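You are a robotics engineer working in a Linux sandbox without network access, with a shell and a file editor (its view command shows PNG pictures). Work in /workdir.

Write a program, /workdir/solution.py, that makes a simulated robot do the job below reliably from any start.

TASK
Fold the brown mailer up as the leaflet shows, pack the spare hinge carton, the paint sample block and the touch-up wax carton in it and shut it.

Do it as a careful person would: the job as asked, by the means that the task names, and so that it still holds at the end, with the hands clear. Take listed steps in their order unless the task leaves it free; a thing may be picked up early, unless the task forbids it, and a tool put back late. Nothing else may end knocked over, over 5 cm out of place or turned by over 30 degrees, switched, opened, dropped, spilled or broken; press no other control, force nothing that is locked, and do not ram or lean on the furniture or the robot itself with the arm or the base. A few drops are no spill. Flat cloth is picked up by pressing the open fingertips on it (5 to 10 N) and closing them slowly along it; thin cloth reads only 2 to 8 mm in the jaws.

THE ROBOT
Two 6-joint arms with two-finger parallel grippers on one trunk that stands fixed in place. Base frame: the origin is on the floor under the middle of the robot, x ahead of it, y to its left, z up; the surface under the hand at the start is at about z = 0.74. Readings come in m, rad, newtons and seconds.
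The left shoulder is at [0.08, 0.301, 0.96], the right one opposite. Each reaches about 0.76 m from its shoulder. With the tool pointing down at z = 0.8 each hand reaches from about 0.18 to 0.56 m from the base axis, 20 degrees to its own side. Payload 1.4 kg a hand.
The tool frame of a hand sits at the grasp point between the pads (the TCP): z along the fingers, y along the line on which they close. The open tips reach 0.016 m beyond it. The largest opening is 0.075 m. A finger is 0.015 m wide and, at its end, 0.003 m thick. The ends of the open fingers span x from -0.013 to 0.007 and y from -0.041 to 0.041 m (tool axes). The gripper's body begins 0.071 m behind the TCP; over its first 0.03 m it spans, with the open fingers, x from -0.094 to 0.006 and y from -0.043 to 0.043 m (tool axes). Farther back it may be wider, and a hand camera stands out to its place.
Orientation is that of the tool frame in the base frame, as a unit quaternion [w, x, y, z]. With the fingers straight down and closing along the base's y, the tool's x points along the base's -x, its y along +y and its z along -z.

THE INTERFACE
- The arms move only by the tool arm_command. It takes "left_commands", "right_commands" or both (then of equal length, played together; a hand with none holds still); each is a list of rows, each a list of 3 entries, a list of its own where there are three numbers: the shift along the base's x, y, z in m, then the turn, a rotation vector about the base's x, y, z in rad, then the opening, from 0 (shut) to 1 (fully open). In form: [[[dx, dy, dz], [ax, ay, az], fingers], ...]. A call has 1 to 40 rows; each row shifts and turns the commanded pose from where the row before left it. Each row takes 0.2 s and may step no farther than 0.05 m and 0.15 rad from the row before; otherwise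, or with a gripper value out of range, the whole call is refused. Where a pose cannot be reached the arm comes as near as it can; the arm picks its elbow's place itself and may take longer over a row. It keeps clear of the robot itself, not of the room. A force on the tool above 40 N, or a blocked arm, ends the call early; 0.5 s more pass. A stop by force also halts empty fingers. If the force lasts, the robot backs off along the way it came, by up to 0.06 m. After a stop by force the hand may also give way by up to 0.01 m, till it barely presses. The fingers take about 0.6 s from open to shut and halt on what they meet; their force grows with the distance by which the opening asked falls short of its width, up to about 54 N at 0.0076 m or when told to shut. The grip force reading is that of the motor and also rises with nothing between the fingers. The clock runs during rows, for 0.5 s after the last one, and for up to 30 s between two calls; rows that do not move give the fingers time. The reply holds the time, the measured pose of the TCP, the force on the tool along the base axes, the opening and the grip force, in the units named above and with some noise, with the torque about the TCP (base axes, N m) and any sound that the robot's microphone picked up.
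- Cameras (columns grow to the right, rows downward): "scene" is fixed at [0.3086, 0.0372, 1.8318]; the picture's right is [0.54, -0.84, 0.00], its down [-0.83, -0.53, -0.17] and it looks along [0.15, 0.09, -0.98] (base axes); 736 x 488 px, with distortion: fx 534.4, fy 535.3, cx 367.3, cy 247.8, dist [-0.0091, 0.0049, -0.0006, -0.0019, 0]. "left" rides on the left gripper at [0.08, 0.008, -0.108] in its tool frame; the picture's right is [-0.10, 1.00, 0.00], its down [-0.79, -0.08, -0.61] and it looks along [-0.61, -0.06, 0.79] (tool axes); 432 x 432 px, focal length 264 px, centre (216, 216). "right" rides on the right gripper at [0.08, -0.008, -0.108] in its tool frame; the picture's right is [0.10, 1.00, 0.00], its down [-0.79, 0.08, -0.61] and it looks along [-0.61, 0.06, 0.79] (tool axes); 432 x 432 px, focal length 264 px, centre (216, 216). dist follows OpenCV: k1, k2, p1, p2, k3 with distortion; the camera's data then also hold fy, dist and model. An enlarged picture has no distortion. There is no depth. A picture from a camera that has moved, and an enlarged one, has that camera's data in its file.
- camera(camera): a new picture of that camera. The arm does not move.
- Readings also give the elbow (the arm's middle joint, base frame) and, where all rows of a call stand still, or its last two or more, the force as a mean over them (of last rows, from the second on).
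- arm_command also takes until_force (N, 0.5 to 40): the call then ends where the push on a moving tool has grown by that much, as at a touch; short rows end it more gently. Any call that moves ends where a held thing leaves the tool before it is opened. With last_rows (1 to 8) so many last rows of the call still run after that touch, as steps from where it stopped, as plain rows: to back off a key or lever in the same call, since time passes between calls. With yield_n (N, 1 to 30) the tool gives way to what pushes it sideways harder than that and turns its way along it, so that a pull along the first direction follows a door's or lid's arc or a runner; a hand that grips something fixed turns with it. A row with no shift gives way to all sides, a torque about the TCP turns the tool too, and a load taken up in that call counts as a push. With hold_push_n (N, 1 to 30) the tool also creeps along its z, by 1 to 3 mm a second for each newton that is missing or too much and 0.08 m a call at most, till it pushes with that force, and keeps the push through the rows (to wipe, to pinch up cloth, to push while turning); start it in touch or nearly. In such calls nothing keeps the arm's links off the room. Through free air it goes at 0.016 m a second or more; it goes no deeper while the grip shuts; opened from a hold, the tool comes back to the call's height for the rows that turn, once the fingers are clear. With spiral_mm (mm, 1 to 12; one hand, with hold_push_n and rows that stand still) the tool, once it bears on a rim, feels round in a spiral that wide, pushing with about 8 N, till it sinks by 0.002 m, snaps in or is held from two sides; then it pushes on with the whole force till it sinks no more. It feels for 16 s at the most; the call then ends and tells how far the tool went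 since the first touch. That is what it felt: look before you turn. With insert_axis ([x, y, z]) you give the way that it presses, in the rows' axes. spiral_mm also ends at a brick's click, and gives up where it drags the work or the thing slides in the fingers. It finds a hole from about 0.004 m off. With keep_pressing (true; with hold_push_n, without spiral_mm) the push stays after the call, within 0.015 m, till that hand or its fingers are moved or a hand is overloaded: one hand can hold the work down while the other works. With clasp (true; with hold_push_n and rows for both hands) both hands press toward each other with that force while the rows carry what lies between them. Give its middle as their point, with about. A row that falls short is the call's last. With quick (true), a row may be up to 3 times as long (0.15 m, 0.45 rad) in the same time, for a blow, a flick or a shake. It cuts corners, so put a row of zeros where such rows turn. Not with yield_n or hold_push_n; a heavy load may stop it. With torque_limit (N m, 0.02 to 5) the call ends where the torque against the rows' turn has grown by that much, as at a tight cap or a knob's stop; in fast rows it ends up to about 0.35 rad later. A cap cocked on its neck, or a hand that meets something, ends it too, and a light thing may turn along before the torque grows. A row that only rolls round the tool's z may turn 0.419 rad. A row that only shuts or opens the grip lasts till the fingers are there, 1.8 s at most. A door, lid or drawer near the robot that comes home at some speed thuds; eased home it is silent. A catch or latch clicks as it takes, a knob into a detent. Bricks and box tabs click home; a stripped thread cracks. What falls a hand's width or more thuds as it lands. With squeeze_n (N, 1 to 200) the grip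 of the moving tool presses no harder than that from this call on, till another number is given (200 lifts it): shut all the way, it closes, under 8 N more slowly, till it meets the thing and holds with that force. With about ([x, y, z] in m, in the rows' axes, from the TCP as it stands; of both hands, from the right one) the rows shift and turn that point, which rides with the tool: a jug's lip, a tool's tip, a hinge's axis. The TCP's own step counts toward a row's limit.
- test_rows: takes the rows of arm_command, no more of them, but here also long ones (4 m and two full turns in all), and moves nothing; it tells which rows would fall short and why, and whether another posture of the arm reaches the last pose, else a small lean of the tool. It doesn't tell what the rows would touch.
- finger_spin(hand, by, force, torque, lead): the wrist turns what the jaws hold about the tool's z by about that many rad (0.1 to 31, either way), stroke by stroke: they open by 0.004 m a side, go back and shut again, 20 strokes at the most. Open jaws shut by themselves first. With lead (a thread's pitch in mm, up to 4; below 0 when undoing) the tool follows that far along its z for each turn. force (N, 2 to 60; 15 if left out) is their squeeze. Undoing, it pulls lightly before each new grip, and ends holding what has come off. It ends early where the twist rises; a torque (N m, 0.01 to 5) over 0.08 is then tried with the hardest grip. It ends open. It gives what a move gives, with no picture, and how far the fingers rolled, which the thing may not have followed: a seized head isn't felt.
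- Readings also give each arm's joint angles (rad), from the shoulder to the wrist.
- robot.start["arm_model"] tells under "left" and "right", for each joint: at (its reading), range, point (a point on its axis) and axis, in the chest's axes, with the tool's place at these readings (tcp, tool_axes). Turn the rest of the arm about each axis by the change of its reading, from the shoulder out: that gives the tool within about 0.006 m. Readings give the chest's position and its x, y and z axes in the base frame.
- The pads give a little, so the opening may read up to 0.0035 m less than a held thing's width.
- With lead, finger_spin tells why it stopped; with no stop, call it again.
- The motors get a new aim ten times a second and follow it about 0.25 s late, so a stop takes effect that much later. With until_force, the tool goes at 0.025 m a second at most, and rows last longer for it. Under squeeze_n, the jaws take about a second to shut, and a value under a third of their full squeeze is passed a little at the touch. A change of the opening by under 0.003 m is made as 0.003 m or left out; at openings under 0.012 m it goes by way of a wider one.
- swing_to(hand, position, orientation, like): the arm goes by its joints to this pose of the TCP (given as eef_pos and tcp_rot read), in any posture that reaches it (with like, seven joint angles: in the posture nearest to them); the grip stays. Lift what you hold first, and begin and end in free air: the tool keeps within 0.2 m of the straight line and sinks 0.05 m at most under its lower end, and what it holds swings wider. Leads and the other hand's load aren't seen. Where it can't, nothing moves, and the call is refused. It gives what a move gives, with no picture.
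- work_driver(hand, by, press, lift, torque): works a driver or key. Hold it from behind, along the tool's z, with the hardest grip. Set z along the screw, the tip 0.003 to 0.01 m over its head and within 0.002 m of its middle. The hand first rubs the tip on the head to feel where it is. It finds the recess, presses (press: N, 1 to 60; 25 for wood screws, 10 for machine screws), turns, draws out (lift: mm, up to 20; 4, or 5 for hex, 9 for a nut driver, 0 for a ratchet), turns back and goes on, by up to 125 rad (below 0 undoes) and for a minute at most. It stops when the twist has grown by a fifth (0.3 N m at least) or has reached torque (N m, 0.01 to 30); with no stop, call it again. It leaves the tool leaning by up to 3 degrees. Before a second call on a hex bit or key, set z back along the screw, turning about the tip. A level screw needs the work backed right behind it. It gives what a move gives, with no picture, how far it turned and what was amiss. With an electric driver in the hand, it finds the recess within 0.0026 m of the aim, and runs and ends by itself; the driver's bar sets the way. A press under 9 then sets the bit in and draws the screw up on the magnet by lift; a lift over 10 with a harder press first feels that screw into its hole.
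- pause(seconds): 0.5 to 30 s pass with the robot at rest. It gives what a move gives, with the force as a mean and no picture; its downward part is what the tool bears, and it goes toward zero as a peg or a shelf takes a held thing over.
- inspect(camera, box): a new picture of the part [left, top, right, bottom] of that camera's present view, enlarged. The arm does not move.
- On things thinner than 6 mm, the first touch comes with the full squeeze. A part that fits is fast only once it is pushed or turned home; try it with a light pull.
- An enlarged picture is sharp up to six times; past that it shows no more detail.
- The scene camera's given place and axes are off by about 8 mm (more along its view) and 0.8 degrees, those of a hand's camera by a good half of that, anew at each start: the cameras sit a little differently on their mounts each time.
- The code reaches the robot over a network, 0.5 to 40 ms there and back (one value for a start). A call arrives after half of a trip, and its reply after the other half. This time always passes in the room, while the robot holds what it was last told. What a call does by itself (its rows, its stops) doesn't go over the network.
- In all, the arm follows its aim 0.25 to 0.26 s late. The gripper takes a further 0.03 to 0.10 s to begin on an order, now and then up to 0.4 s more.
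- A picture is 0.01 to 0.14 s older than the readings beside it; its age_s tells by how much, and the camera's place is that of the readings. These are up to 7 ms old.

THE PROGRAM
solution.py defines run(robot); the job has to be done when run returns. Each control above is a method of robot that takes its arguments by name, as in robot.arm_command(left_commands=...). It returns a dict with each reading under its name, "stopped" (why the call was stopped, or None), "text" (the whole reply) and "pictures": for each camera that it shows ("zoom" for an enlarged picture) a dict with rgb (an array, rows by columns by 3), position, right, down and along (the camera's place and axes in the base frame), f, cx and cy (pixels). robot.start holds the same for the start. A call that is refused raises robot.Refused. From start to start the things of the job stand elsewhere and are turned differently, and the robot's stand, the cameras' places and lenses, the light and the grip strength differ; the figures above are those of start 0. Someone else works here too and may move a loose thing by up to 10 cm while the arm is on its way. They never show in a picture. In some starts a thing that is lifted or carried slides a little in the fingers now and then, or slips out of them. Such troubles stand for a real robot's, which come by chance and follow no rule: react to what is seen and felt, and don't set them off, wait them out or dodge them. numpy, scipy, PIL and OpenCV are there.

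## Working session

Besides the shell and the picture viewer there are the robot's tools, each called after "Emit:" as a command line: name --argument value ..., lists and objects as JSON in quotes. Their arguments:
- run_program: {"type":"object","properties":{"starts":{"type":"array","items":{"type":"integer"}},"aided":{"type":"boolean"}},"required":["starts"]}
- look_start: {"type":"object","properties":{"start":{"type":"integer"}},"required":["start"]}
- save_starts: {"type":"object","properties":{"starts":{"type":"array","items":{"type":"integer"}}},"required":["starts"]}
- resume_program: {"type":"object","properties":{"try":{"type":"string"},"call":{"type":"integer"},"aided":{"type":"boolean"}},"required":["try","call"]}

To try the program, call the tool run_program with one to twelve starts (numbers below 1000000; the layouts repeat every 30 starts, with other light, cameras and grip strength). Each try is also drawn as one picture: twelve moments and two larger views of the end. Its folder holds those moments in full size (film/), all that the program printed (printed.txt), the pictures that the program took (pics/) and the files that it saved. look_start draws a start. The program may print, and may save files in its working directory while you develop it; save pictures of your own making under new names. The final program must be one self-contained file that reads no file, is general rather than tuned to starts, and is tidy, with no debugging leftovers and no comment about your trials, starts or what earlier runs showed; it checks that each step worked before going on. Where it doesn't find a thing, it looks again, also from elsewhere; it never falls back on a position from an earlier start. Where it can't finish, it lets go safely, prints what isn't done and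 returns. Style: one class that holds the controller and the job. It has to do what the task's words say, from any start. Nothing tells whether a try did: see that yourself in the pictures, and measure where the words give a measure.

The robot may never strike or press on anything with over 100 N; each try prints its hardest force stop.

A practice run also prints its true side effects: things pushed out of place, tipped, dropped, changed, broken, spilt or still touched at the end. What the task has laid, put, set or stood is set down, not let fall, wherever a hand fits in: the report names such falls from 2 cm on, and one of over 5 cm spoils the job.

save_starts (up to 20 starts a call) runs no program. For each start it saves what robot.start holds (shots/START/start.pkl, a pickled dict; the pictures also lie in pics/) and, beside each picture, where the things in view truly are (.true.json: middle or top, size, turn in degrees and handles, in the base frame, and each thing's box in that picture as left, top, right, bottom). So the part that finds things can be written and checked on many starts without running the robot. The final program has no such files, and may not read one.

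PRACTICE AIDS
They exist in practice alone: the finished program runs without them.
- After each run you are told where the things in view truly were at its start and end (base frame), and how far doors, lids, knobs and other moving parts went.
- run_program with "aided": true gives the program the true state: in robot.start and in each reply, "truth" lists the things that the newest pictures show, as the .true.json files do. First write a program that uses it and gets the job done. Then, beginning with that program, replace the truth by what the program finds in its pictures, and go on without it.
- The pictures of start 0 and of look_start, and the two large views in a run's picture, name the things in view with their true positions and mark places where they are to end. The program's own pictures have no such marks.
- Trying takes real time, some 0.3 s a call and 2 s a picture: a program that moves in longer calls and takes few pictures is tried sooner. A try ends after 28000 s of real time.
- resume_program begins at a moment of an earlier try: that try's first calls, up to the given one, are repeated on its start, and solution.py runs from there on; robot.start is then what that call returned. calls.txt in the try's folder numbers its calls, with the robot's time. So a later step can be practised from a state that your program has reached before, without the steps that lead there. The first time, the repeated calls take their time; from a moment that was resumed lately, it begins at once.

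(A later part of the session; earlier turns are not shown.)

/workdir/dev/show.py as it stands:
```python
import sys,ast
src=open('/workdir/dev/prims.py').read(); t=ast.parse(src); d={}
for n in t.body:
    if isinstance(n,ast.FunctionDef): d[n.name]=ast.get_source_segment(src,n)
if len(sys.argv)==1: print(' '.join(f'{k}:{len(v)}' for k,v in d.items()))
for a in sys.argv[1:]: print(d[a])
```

```bash
cd /workdir; cat src/calib.py dev/dev.py dev/n1.py dev/dry2.py dev/build.py dev/ed.py
```

```text
    # ---- Calibrating arms and cameras on the flat blank ----

    def true_eye(self, camera, read, bent, eye, axes, errors):
        """Where a camera truly is, and how that changes with the errors.

        These are 6 of its joints and 6 of its mount for each camera, then 3 of the stand and 3 of the blank's place."""
        k = 12 * CAMERAS.index(camera)
        eye, axes = eye + axes @ errors[k + 6:k + 9], axes @ spin(errors[k + 9:k + 12])
        J = np.zeros((6, len(errors)))
        if camera in HANDS:
            p0, R0 = self.forward(camera, read, np.zeros(3))[:2]
            p, R, points, joints = self.forward(camera, bent + errors[k:k + 6], errors[-6:-3])
            eye, axes = p + R @ R0.T @ (eye - p0), R @ R0.T @ axes
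            J[:, k:k + 6] = np.r_[np.cross(joints, eye - points).T, joints.T]
            J[:, -6:-3] = np.array([[*np.cross(a, eye - 0.92 * Z), *a] for a in (X, Y)] + [[*Z, 0, 0, 0]]).T
        J[:3, k + 6:k + 9] = J[3:, k + 9:k + 12] = axes
        return eye, axes, J

    def eye_on_blank(self, given, errors, box):
        """The same, as seen from the blank."""
        eye, axes, J = self.true_eye(*given, errors)
        J[:2, -3:-1] = -np.eye(2)
        J[:, -1] = -np.r_[np.cross(Z, eye - box[:3]), Z]
        return eye, axes, J

    def solve_errors(self, shots):
        """The errors and the blank's place that agree best with all shots. Returns their covariance."""
        spread = np.array(([0.03] * 6 + [0.004] * 3 + [0.008] * 3) * 2 + [0.01] * 9 + [0.015] * 3 + [0.008, 0.025, 0.004, 1, 1, 1])
        for _ in range(5):
            H, g, R = np.diag(spread ** -2.0), -self.errors / spread ** 2, turn(Z, self.box[3])
            for given, seen_eye, seen_axes, weight in shots:
                eye, axes, J = self.eye_on_blank(given, self.errors, self.box)
                miss = np.r_[self.box[:3] + R @ seen_eye - eye, rotvec(R @ seen_axes @ axes.T)]
                weight = weight / (1 + miss @ weight @ miss / 25)
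                H, g = H + J.T @ weight @ J, g + J.T @ weight @ miss
            step = np.linalg.solve(H, g)
            self.errors[:-3] += step[:-3]
            self.box[[0, 1, 3]] += step[-3:] * [1, 1, math.degrees(1)]
        return np.linalg.inv(H)

    def shoot_blank(self, view, covariance, seek):
        """Where a picture was taken from, in the blank's frame, and how sure that is; None if it shows too little."""
        J = self.eye_on_blank(view.given, self.errors, self.box)[2]
        spread = np.linalg.cholesky(1.5 * J @ covariance @ J.T + np.diag([0.003] * 3 + [0.01] * 3) ** 2)
        fit = self.fit([view], self.box, np.zeros((len(self.box), 6)), [spread])
        if seek:
            sought = self.seek_blank(view, self.place(0, 0, CARD), 0.07, self.box[3] + np.arange(-12, 13, 1.5), spread)
            fit = max(fit, sought, key=lambda f: f.score)
        if fit.score < 45:
            return None
        inverse, R = np.linalg.inv(spread), turn(Z, fit.box[3])
        weight = inverse.T @ (fit.stiffness - np.eye(6)) @ inverse
        weight = np.linalg.solve(np.eye(6) + weight @ np.diag([0.0005] * 3 + [0.002] * 3) ** 2, weight)
        return view.given, R.T @ (fit.views[0].eye - fit.box[:3]), R.T @ fit.views[0].axes, weight

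    def viewpoints(self, h, count):
        """Varied postures from which the hand's camera sees the blank, the highest first."""
        rng, found = np.random.default_rng(0), []
        for _ in range(1500):
            R = lean(heading(rng.uniform(0, 360)), rng.uniform(0, 60), heading(rng.uniform(0, 360)))
            sight = R @ unit([-0.33, 0, 1])
            p = self.place(*rng.uniform(-0.07, 0.07, 2) + [0, 0.04], 0) - rng.uniform(0.22, 0.36) * sight - R @ [0.08, 0, -0.124]
            if sight[2] < -0.55 and self.free_air(p, R, 0.06) and (p - 0.25 * R[:, 2]) @ outward(h) > -0.05 and len(found) < 6 * count:
                q = self.posture(h, p, R, 0.15)
                found += [] if q is None else [(p[2] - sight[2] / 5, q)]
        rest = [q for _, q in sorted(found, key=lambda f: f[0])]
        chosen = rest[-1:]
        while rest and len(chosen) < count:
            chosen.append(max(rest, key=lambda q: min(np.linalg.norm(q - c) for c in chosen)))
        for i in range(1, len(chosen)):
            chosen[i:] = sorted(chosen[i:], key=lambda q: np.abs(q - chosen[i - 1]).max())
        return chosen

    def find_blank(self):
        """Looks for the flat blank anywhere on the table; returns the scene camera's shot of it."""
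        for x, y, span in ((0.45, 0, 0.28), (0.45, 0.15, 0.17), (0.45, -0.15, 0.17)):
            centre = np.array([x, y, TABLE + CARD])
            view = self.view('scene', centre, span + 0.15)
            spread = np.diag([0.004, 0.004, 0.015, 0.002, 0.002, 0.015])
            spread[:, 3:5] += 0.015 * np.array([np.r_[np.cross(a, view.eye - centre), a] for a in (X, Y)]).T
            fit = self.seek_blank(view, centre, span, np.arange(0, 360, 2.0), spread)
            if fit.score > 25:
                self.box = fit.box
                shot = self.shoot_blank(self.view('scene', self.place(0, 0.07, 0), 0.28), np.eye(len(self.errors)) * 1e-4, True)
                if shot:
                    return shot
        raise RuntimeError('the flat mailer is not found')

    def calibrate(self):
        """Finds the errors of both arms and all cameras. The blank has to lie still for it, which is checked."""
        shots = [self.find_blank()]
        covariance = self.solve_errors(shots)
        for h in HANDS:
            taken = 0
            for q in self.viewpoints(h, 16):
                path = self.joint_path(h, q, 0)
                if taken and not all(self.free_air(w.p, w.R, 0.04) for w in path):
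                    self.swing(h, [0.4, 0.25 * outward(h)[1], TABLE + 0.19], lean(X, 0, -X))
                    path = self.joint_path(h, q, 0)
                try:
                    self.move({h: path}, 0.04, 0.14, wait=3)
                except RuntimeError:
                    self.anchor(h)
                    continue
                shot = self.shoot_blank(self.view(h), covariance, taken < 2)
                if shot:
                    taken += 1
                    shots.append(shot)
                    covariance = self.solve_errors(shots)
            self.rest(h)
            if taken < 8:
                raise RuntimeError(f'the {h} camera saw too little of the mailer')
        shot = self.shoot_blank(self.view('scene', self.place(0, 0.07, 0), 0.28), covariance, False)
        if shot is None or np.linalg.norm(shot[1] - shots[0][1]) > 0.02:
            raise RuntimeError('the mailer has moved')
        self.stand = self.errors[-6:-3].copy()
        for k, h in enumerate(HANDS):
            self.arms[h].offset = self.errors[12 * k:12 * k + 6].copy()
            self.anchor(h)
import pickle,glob,sys,traceback,copy
np.set_printoptions(precision=3,suppress=True,linewidth=200)
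TN={'front':'front wall','back':'back wall','lid':'lid','flap':'tuck flap'}
for _s,_w in(('-','left'),('+','right')):
    for _a,_b in(('front ear','front ear'),('back ear','back ear'),('wing','lid wing'),('outer','outer wall'),('top','wall top'),('inner','inner wall')): TN[_a+_s]=_w+' '+_b
AB={n:{'front':'FW','back':'BW','lid':'L','flap':'TF'}.get(n) or ''.join(w[0] for w in n[:-1].split()).upper()+n[-1] for n in NAMES[1:]}
def mm(x): return np.round(1000*np.asarray(x)).astype(int)
class Proxy:
    def __init__(s,robot): s.r=robot; s.start=robot.start; s.Refused=robot.Refused; s.n=0; s.T={}; s.seen=set(); s.take(robot.start)
    def take(s,r):
        s.seen=set()
        for t in r.get('truth') or []: n=t['name'].replace('brown mailer ',''); s.T[n]=t; s.seen.add(n)
        return r
    def __getattr__(s,k):
        def f(**kw): s.n+=1; return s.take(getattr(s.r,k)(**kw))
        return f
class Dev(Packer):
    def __init__(s,robot):
        robot=Proxy(robot); s.f=open('log.txt','w',buffering=1); s.data=[]
        if 'arm_model' in robot.start and robot.start['time']<1: super().__init__(robot); return
        key=(robot.start['time'],robot.start['left_joint angles'])
        best=min(((abs(k[0]-key[0])+np.abs(np.subtract(k[1],key[1])).sum(),-int(f.split('/')[-2][:3]),f,k) for f in glob.glob('/workdir/runs/*/keys.pkl') for k in pickle.load(open(f,'rb'))))
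        d=pickle.load(open(best[2].replace('keys.pkl','snap%.1f.pkl'%best[3][0]),'rb')); robot.n,T=d.pop('proxy'); robot.T={**T,**robot.T}
        s.__dict__.update(d); s.robot=robot; s.cut_pieces(); s.note('resumed',best[2],best[0])
    def note(s,*a): print('#%d'%s.robot.n,*a,file=s.f)
    def snap(s,name):
        s.pause(0.5); key=(s.reading['time'],tuple(s.reading['left_joint angles']))
        d={k:v for k,v in s.__dict__.items() if k not in('robot','f','data','keys')}; d['proxy']=(s.robot.n,s.robot.T)
        d['reading']={k:v for k,v in s.reading.items() if k!='pictures'}
        pickle.dump(d,open('snap%.1f.pkl'%key[0],'wb')); s.keys=getattr(s,'keys',[])+[key]; pickle.dump(s.keys,open('keys.pkl','wb')); s.note('SNAP',name,s.angles())
    def true_box(s):
        T=s.robot.T; m=T['brown mailer']
        return np.array([*m['centre'][:2],0,m['yaw'],0,0]+[T.get(TN[n],{'now':0})['now'] for n in NAMES[1:]],float)
    def angles(s,only=None):
        T=s.robot.T
        if 'brown mailer' not in T: return ''
        m=T['brown mailer']
        return ' '.join('%s=%.0f'%(AB[n],T[TN[n]]['now'])+('' if TN[n] in s.robot.seen else '?') for n in NAMES[1:] if TN[n] in T and abs(T[TN[n]]['now'])>1)+' @%d,%d/%.0f'%(*mm(m['centre'][:2]),m['yaw'])+(' t%d'%m['tilt'] if m['tilt'] else '')
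    def move(s,paths,*a,**k):
        try: super().move(paths,*a,**k)
        finally:
            fr=sys._getframe(1); names=[]
            while fr and len(names)<3:
                if fr.f_code.co_name not in('<lambda>','ensure','attempt','main','run'): names.append(fr.f_code.co_name)
                fr=fr.f_back
                if fr and fr.f_code.co_name=='main': break
            s.note('  ','<'.join(names),*[f"{h[0]} e{mm(s.tip(h)-s.arms[h].goal.p)} F{np.round(s.arms[h].goal.force).astype(int)} w{1000*s.width(h):.0f}" for h in paths],s.reading.get('heard',''),s.angles())
def run(robot):
    d=Dev(robot)
    try: main(d)
    except Exception as e: d.note(traceback.format_exc()[-900:]); print('FAILED',repr(e)[:200])
    pickle.dump(d.data,open('data.pkl','wb'))
def main(d):
    aim=d.aim; last={}
    def aim2(h,p,R,F,b):
        r=aim(h,p,R,F,b); return r
    sb=d.shoot_blank
    def sb2(view,cov,seek):
        s=sb(view,cov,seek); h=view.given[0]; d.note('shot',h,s is not None)
        d.data.append(dict(n=d.robot.n,given=view.given,shot=s,**(dict(q=d.arms[h].q,slip=d.arms[h].slip,qm=d.joints(h)) if h in HANDS else {}))); return s
    Dev.shoot_blank=lambda s,*a:sb2(*a)
    for h in HANDS: d.anchor(h)
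    d.rest(*HANDS); d.survey(); print('table %.2f %.2f'%(d.table.near,d.table.far))
    d.calibrate(); t=d.true_box(); print('box',mm(d.box[:2]-t[:2]),round(wrap(d.box[3]-t[3]),2),'shots',sum(x['shot'] is not None for x in d.data),len(d.data))
    d.note(d.errors)
    v=d.view('scene')
    for n in GOODS:
        x=d.spot_goods(v,n,np.array([0.45,0]),0.62); T=d.robot.T.get(n); print(n[:5],x and T and (mm(x[0][:2]-T['centre'][:2]),round(wrap(x[1]-T['yaw'],180))),end=' ')
    d.snap('calibrated')
"""dry2.py start[,start..] : runs solution.py's main on a kinematic fake robot; vision replaced by expectations"""
import sys,pickle,json,numpy as np,os
sys.path.insert(0,'/workdir'); sys.path.insert(0,'/workdir/dev'); os.makedirs('/tmp/dry',exist_ok=True); os.chdir('/tmp/dry')
import solution as S
from scipy.spatial.transform import Rotation as Rot
class Fake:
    Refused=KeyError
    def __init__(s,st):
        s.start=pickle.load(open(f'/workdir/shots/{st}/start.pkl','rb'))
        s.start['truth']=json.load(open(f'/workdir/shots/{st}/pics/000_scene.true.json'))['things']
        s.r={k:v for k,v in s.start.items() if k not in('truth','pictures')}
    def arm_command(s,**kw):
        s.r=dict(s.r)
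        for h in S.HANDS:
            if h+'_commands' in kw:
                assert 0<len(kw[h+'_commands'])<=40
                a=s.d.arms[h]; q=np.zeros(7); q[S.JOINTS]=a.q-a.offset-s.d.bend(h,a.q); a.pull=q[S.JOINTS]; s.r[h+'_joint angles']=list(q); s.r[h+'_gripper_width']=a.goal.width
                s.r[h+'_eef_pos']=list(a.sent[0]); s.r[h+'_tcp_rot']=list(np.roll(Rot.from_matrix(a.sent[1]).as_quat(),1))
        return s.r
    def camera(s,camera): return dict(pictures={camera:s.start['pictures'][camera]})
    def inspect(s,camera,box): return dict(pictures={'zoom':s.start['pictures'][camera]})
    def pause(s,seconds): return s.r
    def swing_to(s,**k): return s.r
def make(st):
    f=Fake(st); f.d=d=S.Dev(f); return d
"""build.py [script] -> solution.py (final if no script)"""
import sys,os
os.chdir('/workdir')
parts=[p for p in('init','motion','sight','find','calib','look','goods','walls','sides','lid','job') if os.path.exists(f'src/{p}.py')]
s=open('src/head.py').read()+'\n\nclass Packer:\n'+'\n'.join(open(f'src/{p}.py').read() for p in parts)
if len(sys.argv)>1: s+='\n\n'+open('dev/dev.py').read()+open(f'dev/{sys.argv[1]}.py').read()
else: s+='\n\ndef run(robot):\n    Packer(robot).work()\n'
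open('solution.py','w').write(s); compile(s,'s','exec')
def sub(f,*pairs):
    f='/workdir/'+f if '/' in f else f'/workdir/src/{f}.py'; s=open(f).read()
    for a,b in zip(pairs[::2],pairs[1::2]):
        assert a in s,(f,a); s=s.replace(a,b)
    open(f,'w').write(s)
def method(f,text):
    """replaces or appends the methods in text"""
    import re
    f=f'/workdir/src/{f}.py'; s=open(f).read()
    split=lambda t:re.split(r'(?m)^(?<!@staticmethod\n)(?=    (?:def |@staticmethod|@property))',t.replace('@property\n','@property~'))
    name=lambda m:(re.search(r'def (\w+)',m) or [0,0])[1]
    old=split(s)
    for m in split(text.strip('\n')+'\n'):
        if not name(m): continue
        i=next((i for i,o in enumerate(old) if name(o)==name(m)),None)
        if i is None: old.append(m)
        else: old[i]=m
    open(f,'w').write('\n'.join(o.rstrip('\n')+'\n' for o in old if o.strip()).replace('@property~','@property\n'))
def drop(f,*names):
    import re
    f=f'/workdir/src/{f}.py'; s=open(f).read()
    old=re.split(r'(?m)^(?<!@staticmethod\n)(?=    (?:def |@staticmethod|@property))',s.replace('@property\n','@property~'))
    open(f,'w').write('\n'.join(o.rstrip('\n')+'\n' for o in old if o.strip() and (re.search(r'def (\w+)',o) or [0,0])[1] not in names).replace('@property~','@property\n'))
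```

```bash
cd /workdir; grep -n "^    def \|^def " dev/prims.py | awk -F'def ' '{print $2}' | cut -d'(' -f1 | tr '\n' ' '; for f in g4 g5 j5 k1 k5 k6 k9 l2; do echo "--- $f"; cat dev/$f.py; done
```

```text
other natural slant press rise polar edge_lift arc sweep unfold under away swing carry hold_in ear Q att side_under side_roll Q wall_up roll roll2 G trim ear Q hold_in prebend Q hold_ears roll3 Q hold_ear roll4 Q G back_up hold_front hold_in leave_in fake square hold_ears lid_back Q snd roll4 Q G press_ears hold_ears clamp_ears ang roll5 Q G support ear Q hold_in ear Q back_up corner ear Q back_up hold_in side_under home compliance track ear Q hold_in leave_in lock G roll6 Q G lock G drop flank pack spread hold_front leave_front flap Q wing Q flap Q block shut Q flap Q O flap Q hold_front track2 shut Q A hold_front flap Q hold_front wing G Q shut Q A fold_flat Q shut2 G A shut3 Q G A --- g4
def main(robot):
    b=Rob(robot); b.restore(37); U,V,P=boxframe(b); L,F='left','right'
    HB=P(0,0.0615,0.0015)
    sweep(b,L,HB,V,[(2,0.228,55),(22,0.225,76),(22,0.13,78)],0.15)
    sweep(b,L,HB,V,[(22,0.13,78),(46,0.13,72)],0.33)
    p=b.goal[L].p
    b.play(left=[W(P(0,0.22,0.055),slant(L,V,76)),W(P(0,0.33,0.05)),W(P(0,0.33,0.15),slant(L,V,15)),W(P(0,0.13,0.14))],v=0.03,log='off')
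    rise(b,F,0.05,-0.16*V)
    press(b,L,P(0,0.10,0.003),slant(L,V,15),5,up=0.05)
    u0=-0.035
    under(b,F,P(u0,-0.0615,0),-V,0.0645)
    rise(b,L,0.04)
    press(b,L,P(u0,0.005,0.003),slant(L,V,28),22)
    U,V,P=boxframe(b)
    H=P(u0,-0.0615,0.0015)
    sweep(b,F,H,-V,[(5,0.052,55),(45,0.052,55)],0.33,2,v=0.008)
    sweep(b,F,H,-V,[(45,0.052,55),(90,0.05,55)],0.33,0,v=0.008)
    sweep(b,F,H,-V,[(90,0.05,55),(120,0.05,60)],0.33,0,v=0.008)
    sweep(b,F,H,-V,[(120,0.05,60),(143,0.05,65)],0.45,0,v=0.008)
    b.cam('right')
    rise(b,L,0.04); 
    b.play(left=[W(P(0,0.13,0.14)),W(P(0,0.33,0.15)),W(P(0,0.33,0.05),slant(L,V,76))],v=0.03,log='round')
    U,V,P=boxframe(b); HB=P(u0,0.0615,0.0015)
    sweep(b,L,HB,V,[(10,0.26,76),(22,0.13,78)],0.1)
    sweep(b,L,HB,V,[(22,0.13,78),(90,0.13,60)],0.33)
    sweep(b,L,HB,V,[(90,0.13,60),(120,0.13,50)],0.33)
    sweep(b,L,HB,V,[(120,0.13,50),(148,0.13,40)],0.35)
    b.zoom(P(0,0.0,0),0.3)
--- g5
def main(robot):
    b=Rob(robot); b.restore(42); U,V,P=boxframe(b); L,F='left','right'; u0=-0.035
    HB=P(u0,0.0615,0.0015); HF=P(u0,-0.0615,0.0015)
    sweep(b,L,HB,V,[(38,0.12,78),(65,0.11,72),(75,0.048,68)],0.3)
    sweep(b,L,HB,V,[(75,0.048,68),(115,0.05,55)],0.33)
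    sweep(b,L,HB,V,[(115,0.05,55),(143,0.052,45)],0.4,v=0.008)
    b.play(left=W(F=-10*Z-4*V,n=3),hold=2,log='down')
    b.take(robot.pause(seconds=10)); print(b.angles())
    b.cam('left')
    b.play(left=unfold(L,HB,V,0.05,45,60),right=unfold(F,HF,-V,0.05,65,60),hold=2,log='away')
    b.cam('scene'); print(b.angles())
    b.zoom(P(0,0.0,0),0.3); b.cam('left')
--- j5
def main(robot):
    b=Rob(robot); b.restore(43); U,V,P=boxframe(b); L,F='left','right'; R=F; u0=-0.035
    HB=P(u0,0.0615,0.0015); HF=P(u0,-0.0615,0.0015)
    b.play(left=[W(F=-20*Z-6*V,n=3),W(F=-24*Z-7*V)],right=[W(F=-16*Z+5*V,n=3),W(R=slant(F,-V,30),F=-16*Z+5*V)],w=0.06,hold=15,log='lidback')
    b.play(left=W(F=-26*Z-8*V),right=W(R=slant(F,-V,55),F=-26*Z+8*V),w=0.06,hold=5,log='down')
    b.take(robot.pause(seconds=10)); print(b.angles())
    b.play(left=unfold(L,HB,V,0.05,45,60),right=unfold(F,HF,-V,0.05,55,60),hold=2,log='away')
    away(b,R); away(b,L,0.36)
    shift_item(b,R,'touch-up wax carton',(0.32,-0.45)); away(b,R)
    carry(b,R,(0.41,-0.02),-55,-1); fake(b,(0.41,-0.02),-55)
    p=b.goal[R].p; b.play(right=W(p+[-0.02,-0.07,0.02]))
    carry(b,R,(0.405,0),-88,1); fake(b,(0.405,0),-90)
    away(b,R,0.28); b.cam('scene')
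    hold_in(b,L); ear(b,R,1); ear(b,R,-1); b.cam(R); print(b.angles())
    leave_in(b,L); away(b,L)
    hold_in(b,R); ear(b,L,1); ear(b,L,-1); b.cam(L); print(b.angles())
    back_up(b,L); home(b,L); leave_in(b,R); away(b,R)
    side_under(b,R)
    roll5(b,R,a0=6,fresh=True)
--- k1
def main(robot):
    b=Rob(robot); b.restore(82); U,V,P=boxframe(b); L,R='left','right'; d=U; h=R; s=1
    prebend(b,R); p=b.goal[R].p; b.play(right=[W(p+0.04*d+0.02*Z),W(p+0.05*d+0.09*Z)],v=0.03)
    U,V,P=boxframe(b)
    Rr=att(d,50,0)@rv(Z*s*D(38)); o=corner(Rr,-V)
    Q=lambda v,F=0,u=0.082,z=0.036: W(P(s*u,v,z)-o,Rr,0,F=-F*V)
    b.play(**{h:[Q(0.0,u=0.26,z=0.13),Q(0.10,u=0.22,z=0.11),Q(0.105,u=0.12,z=0.05),Q(0.10)]},v=0.03,w=0.14)
    track(b,h,[Q(0.08),Q(0.07,1),Q(0.063,2),Q(0.059,2.5),Q(0.057,2.5)],fmax=4.5,gain=0.5); print('wallup',b.angles())
    b.play(**{h:[Q(0.063,0.5),Q(0.077)]},v=0.003)
    b.play(**{h:[Q(0.10),Q(0.105,u=0.12,z=0.05),Q(0.10,u=0.22,z=0.11),Q(0.0,u=0.26,z=0.13)]},v=0.03,log='walloff')
    roll5(b,R,a0=39)
--- k5
def main(robot):
    b=Rob(robot); b.restore(93); U,V,P=boxframe(b); L,R='left','right'; b.mem['at']={}
    drop(b,L); flank(b,L)
    home(b,L); away(b,L); b.cam('scene'); b.zoom(P(0,0,0.03),0.25); print(b.angles())
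--- k6
def main(robot):
    b=Rob(robot); b.restore(94); U,V,P=boxframe(b); L,R='left','right'; b.mem['at']={}; expect(b,''); b.mem['ang']={}
    print(b.T['spare hinge carton'])
    pack(b,L,'spare hinge carton',0.042)
    pack(b,L,'paint sample block',-0.041)
    spread(b,L); away(b,L)
    pack(b,R,'touch-up wax carton',0); away(b,R)
    b.cam('scene'); b.zoom(P(0,0,0.03),0.25); print(b.angles())
--- k9
def main(robot):
    b=Rob(robot); b.restore(95); U,V,P=boxframe(b); L,R='left','right'
    hold_front(b,R); wing(b,L); leave_front(b,R); home(b,R); home(b,L)
    hold_front(b,L); wing(b,R); flap(b,R); leave_front(b,L); away(b,L)
    b.cam('scene'); print(b.angles()); shut(b,R)
    away(b,R); away(b,L); b.take(robot.pause(seconds=20))
    b.cam('scene'); b.zoom(P(0,0,0.03),0.25); print(b.angles())
--- l2
def main(robot):
    b=Rob(robot); b.restore(106); U,V,P=boxframe(b); L,R='left','right'
    shut3(b,R)
    away(b,L); b.take(robot.pause(seconds=30))
    b.cam('scene'); b.zoom(P(0,0,0.03),0.25); print(b.angles())
```

```bash
cd /workdir; python3 dev/show.py other natural slant press rise polar edge_lift arc sweep unfold under away carry shift_item att hold_in leave_in ear back_up home side_under prebend roll5 2>&1
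```

```text
def other(h): return 'left' if h=='right' else 'right'
def natural(h,d):
    """tool x square to d, on the robot's side"""
    x=np.cross(Z,d); return x if x[0]<0 else -x
def slant(h,d,a,psi=None):
    x=natural(h,d); psi=np.clip(a-55,0,20) if psi is None else psi
    return rv(np.cross(d,x)*D(psi))@lean(d,a,x)
def press(b,h,p,R,f,up=0.03,side=np.zeros(3)):
    b.play(**{h:[W(p+up*Z,R,0)]},v=0.04,w=0.14)
    b.play(**{h:[W(p),W(F=-f*Z+side,n=3)]},v=0.015,log='hold')
def rise(b,h,dz=0.04,d=np.zeros(3)):
    p=b.goal[h].p
    b.play(**{h:[W(n=3),W(p+dz*Z),W(p+dz*Z+d)]},v=0.03)
def polar(d,a):
    c,s=np.cos(D(a)),np.sin(D(a)); return c*d+s*Z,c*Z-s*d
def edge_lift(b,h,H,d,L,N,top,tau,la=12,ti=-15,ya=-12,v=0.003):
    x=natural(h,d); c=-x
    R=rv(np.cross(c,-d)*D(ya))@rv(np.cross(c,-Z)*D(ti))@lean(d,la,x)
    o=R@np.array([-0.006 if ti>0 else 0.004,0.0375*np.sign(R[:,1]@d),0])
    Q=lambda p,F=(0,0,0),n=None: W(p-o,R,1,F=F,n=n)
    b.play(**{h:[Q(H+(L+0.018)*d+0.04*Z)]},v=0.04,w=0.14)
    b.play(**{h:[Q(H+(L+0.016)*d),W(F=-3*Z,n=3)]},v=0.012,hold=3)
    z0=(b.tip(h)-b.goal[h].p)[2]; H=H+z0*Z
    b.play(**{h:[Q(H+L*d,-2.5*Z-3*d,4),W(F=-N*d-2.5*Z,n=4),W(F=-N*d-2.5*Z,n=2),Q(H+L*d+0.002*Z,-N*d,2)]},v=0.005,log='in z0=%.1f'%(z0*1000))
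    for a0,a1 in((0,top/3),(top/3,2*top/3),(2*top/3,top)):
        ws=[]
        for al in np.linspace(a0,a1,4)[1:]:
            r,t=polar(d,al); ws.append(Q(H+0.004*Z+L*r,-N*r+tau/L*min(1,al/18)*t))
        b.play(**{h:ws},v=v,hold=1,log='a%d'%a1)
    p=b.goal[h].p
    b.play(**{h:[W(n=4),W(p+0.02*d),W(p+(0.035+L*(1-np.cos(D(top))))*d+0.01*Z)]},v=0.02,hold=1,log='off')
def arc(h,H,d,path,tau,N=0):
    """path: (angle, radius, lean)"""
    ws=[]
    for (a0,r0,l0),(a1,r1,l1) in zip(path,path[1:]):
        for k in np.linspace(0,1,int(abs(a1-a0)//12)+3)[1:]:
            a,rad=a0+k*(a1-a0),r0+k*(r1-r0); r,t=polar(d,a); T=tau/rad*min(1,a/18)
            ws.append(W(H+rad*r-0.004*t,slant(h,d,l0+k*(l1-l0)),0,F=T*t-(N+(0.8*T if r1<r0-0.01 else 0))*r))
    return ws
def sweep(b,h,H,d,path,tau,N=0,v=0.012,log='sweep',hold=2):
    b.play(**{h:arc(h,H,d,path,tau,N)},v=v,hold=hold,log=log)
def unfold(h,H,d,r,l0,l1):
    ws=[]
    for k in np.linspace(0,1,7):
        a=138-k*62; e,t=polar(d,a)
        ws.append(W(H+r*e-0.004*t,slant(h,d,l0+k*(l1-l0)),0,F=0.3/r*max(0,(a-85)/55)*t,n=3))
    return ws+[W(H+r*Z+0.06*d,n=4)]
def under(b,h,H,d,L,la=55,deep=0.013):
    R=slant(h,d,la)
    b.play(**{h:[W(H+(L+0.02)*d+0.04*Z,R,0)]},v=0.04,w=0.14)
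    b.play(**{h:[W(H+(L+0.02)*d+0.003*Z),W(F=-2*Z,n=2),W(H+(L-deep)*d+0.003*Z,F=-2*Z-1.5*d)]},v=0.01,hold=1,log='under')
def away(b,h,y=0.33):
    s=1 if h=='left' else -1
    p=b.goal[h].p
    b.play(**{h:[W(n=2),W([p[0],p[1],max(p[2],0.86)]),W([0.36,s*y,0.90],DOWN)]},v=0.04,w=0.14)
def carry(b,h,to,yaw,sx,u0=0.045,la=10):
    U,V,P=boxframe(b); c=P(0,0,0); a=(yaw-b.T['brown mailer']['yaw']+180)%360-180
    s=-1 if h=='left' else 1
    R=lean(-V,6,sx*U); p=P(s*u0,-0.066,0.042)
    swing(b,h,p+0.07*Z,R,0.5)
    b.play(**{h:[W(p),W(g=0,n=6)]},v=0.015,squeeze_n=15,log='pinch')
    to=np.array([*to,0.74])
    b.play(**{h:[W(c+k*(to-c)+rv(Z*D(a*k))@(p-c),rv(Z*D(a*k))@R) for k in np.linspace(0,1,7)[1:]]},v=0.015,w=0.08,hold=2,log='carried')
    p=b.goal[h].p
    b.play(**{h:[W(g=0.5,n=4),W(p+0.07*Z)]},v=0.02,log='free')
Traceback (most recent call last):
  File "/workdir/dev/show.py", line 6, in <module>
    for a in sys.argv[1:]: print(d[a])
                                 ~^^^
KeyError: 'shift_item'
```

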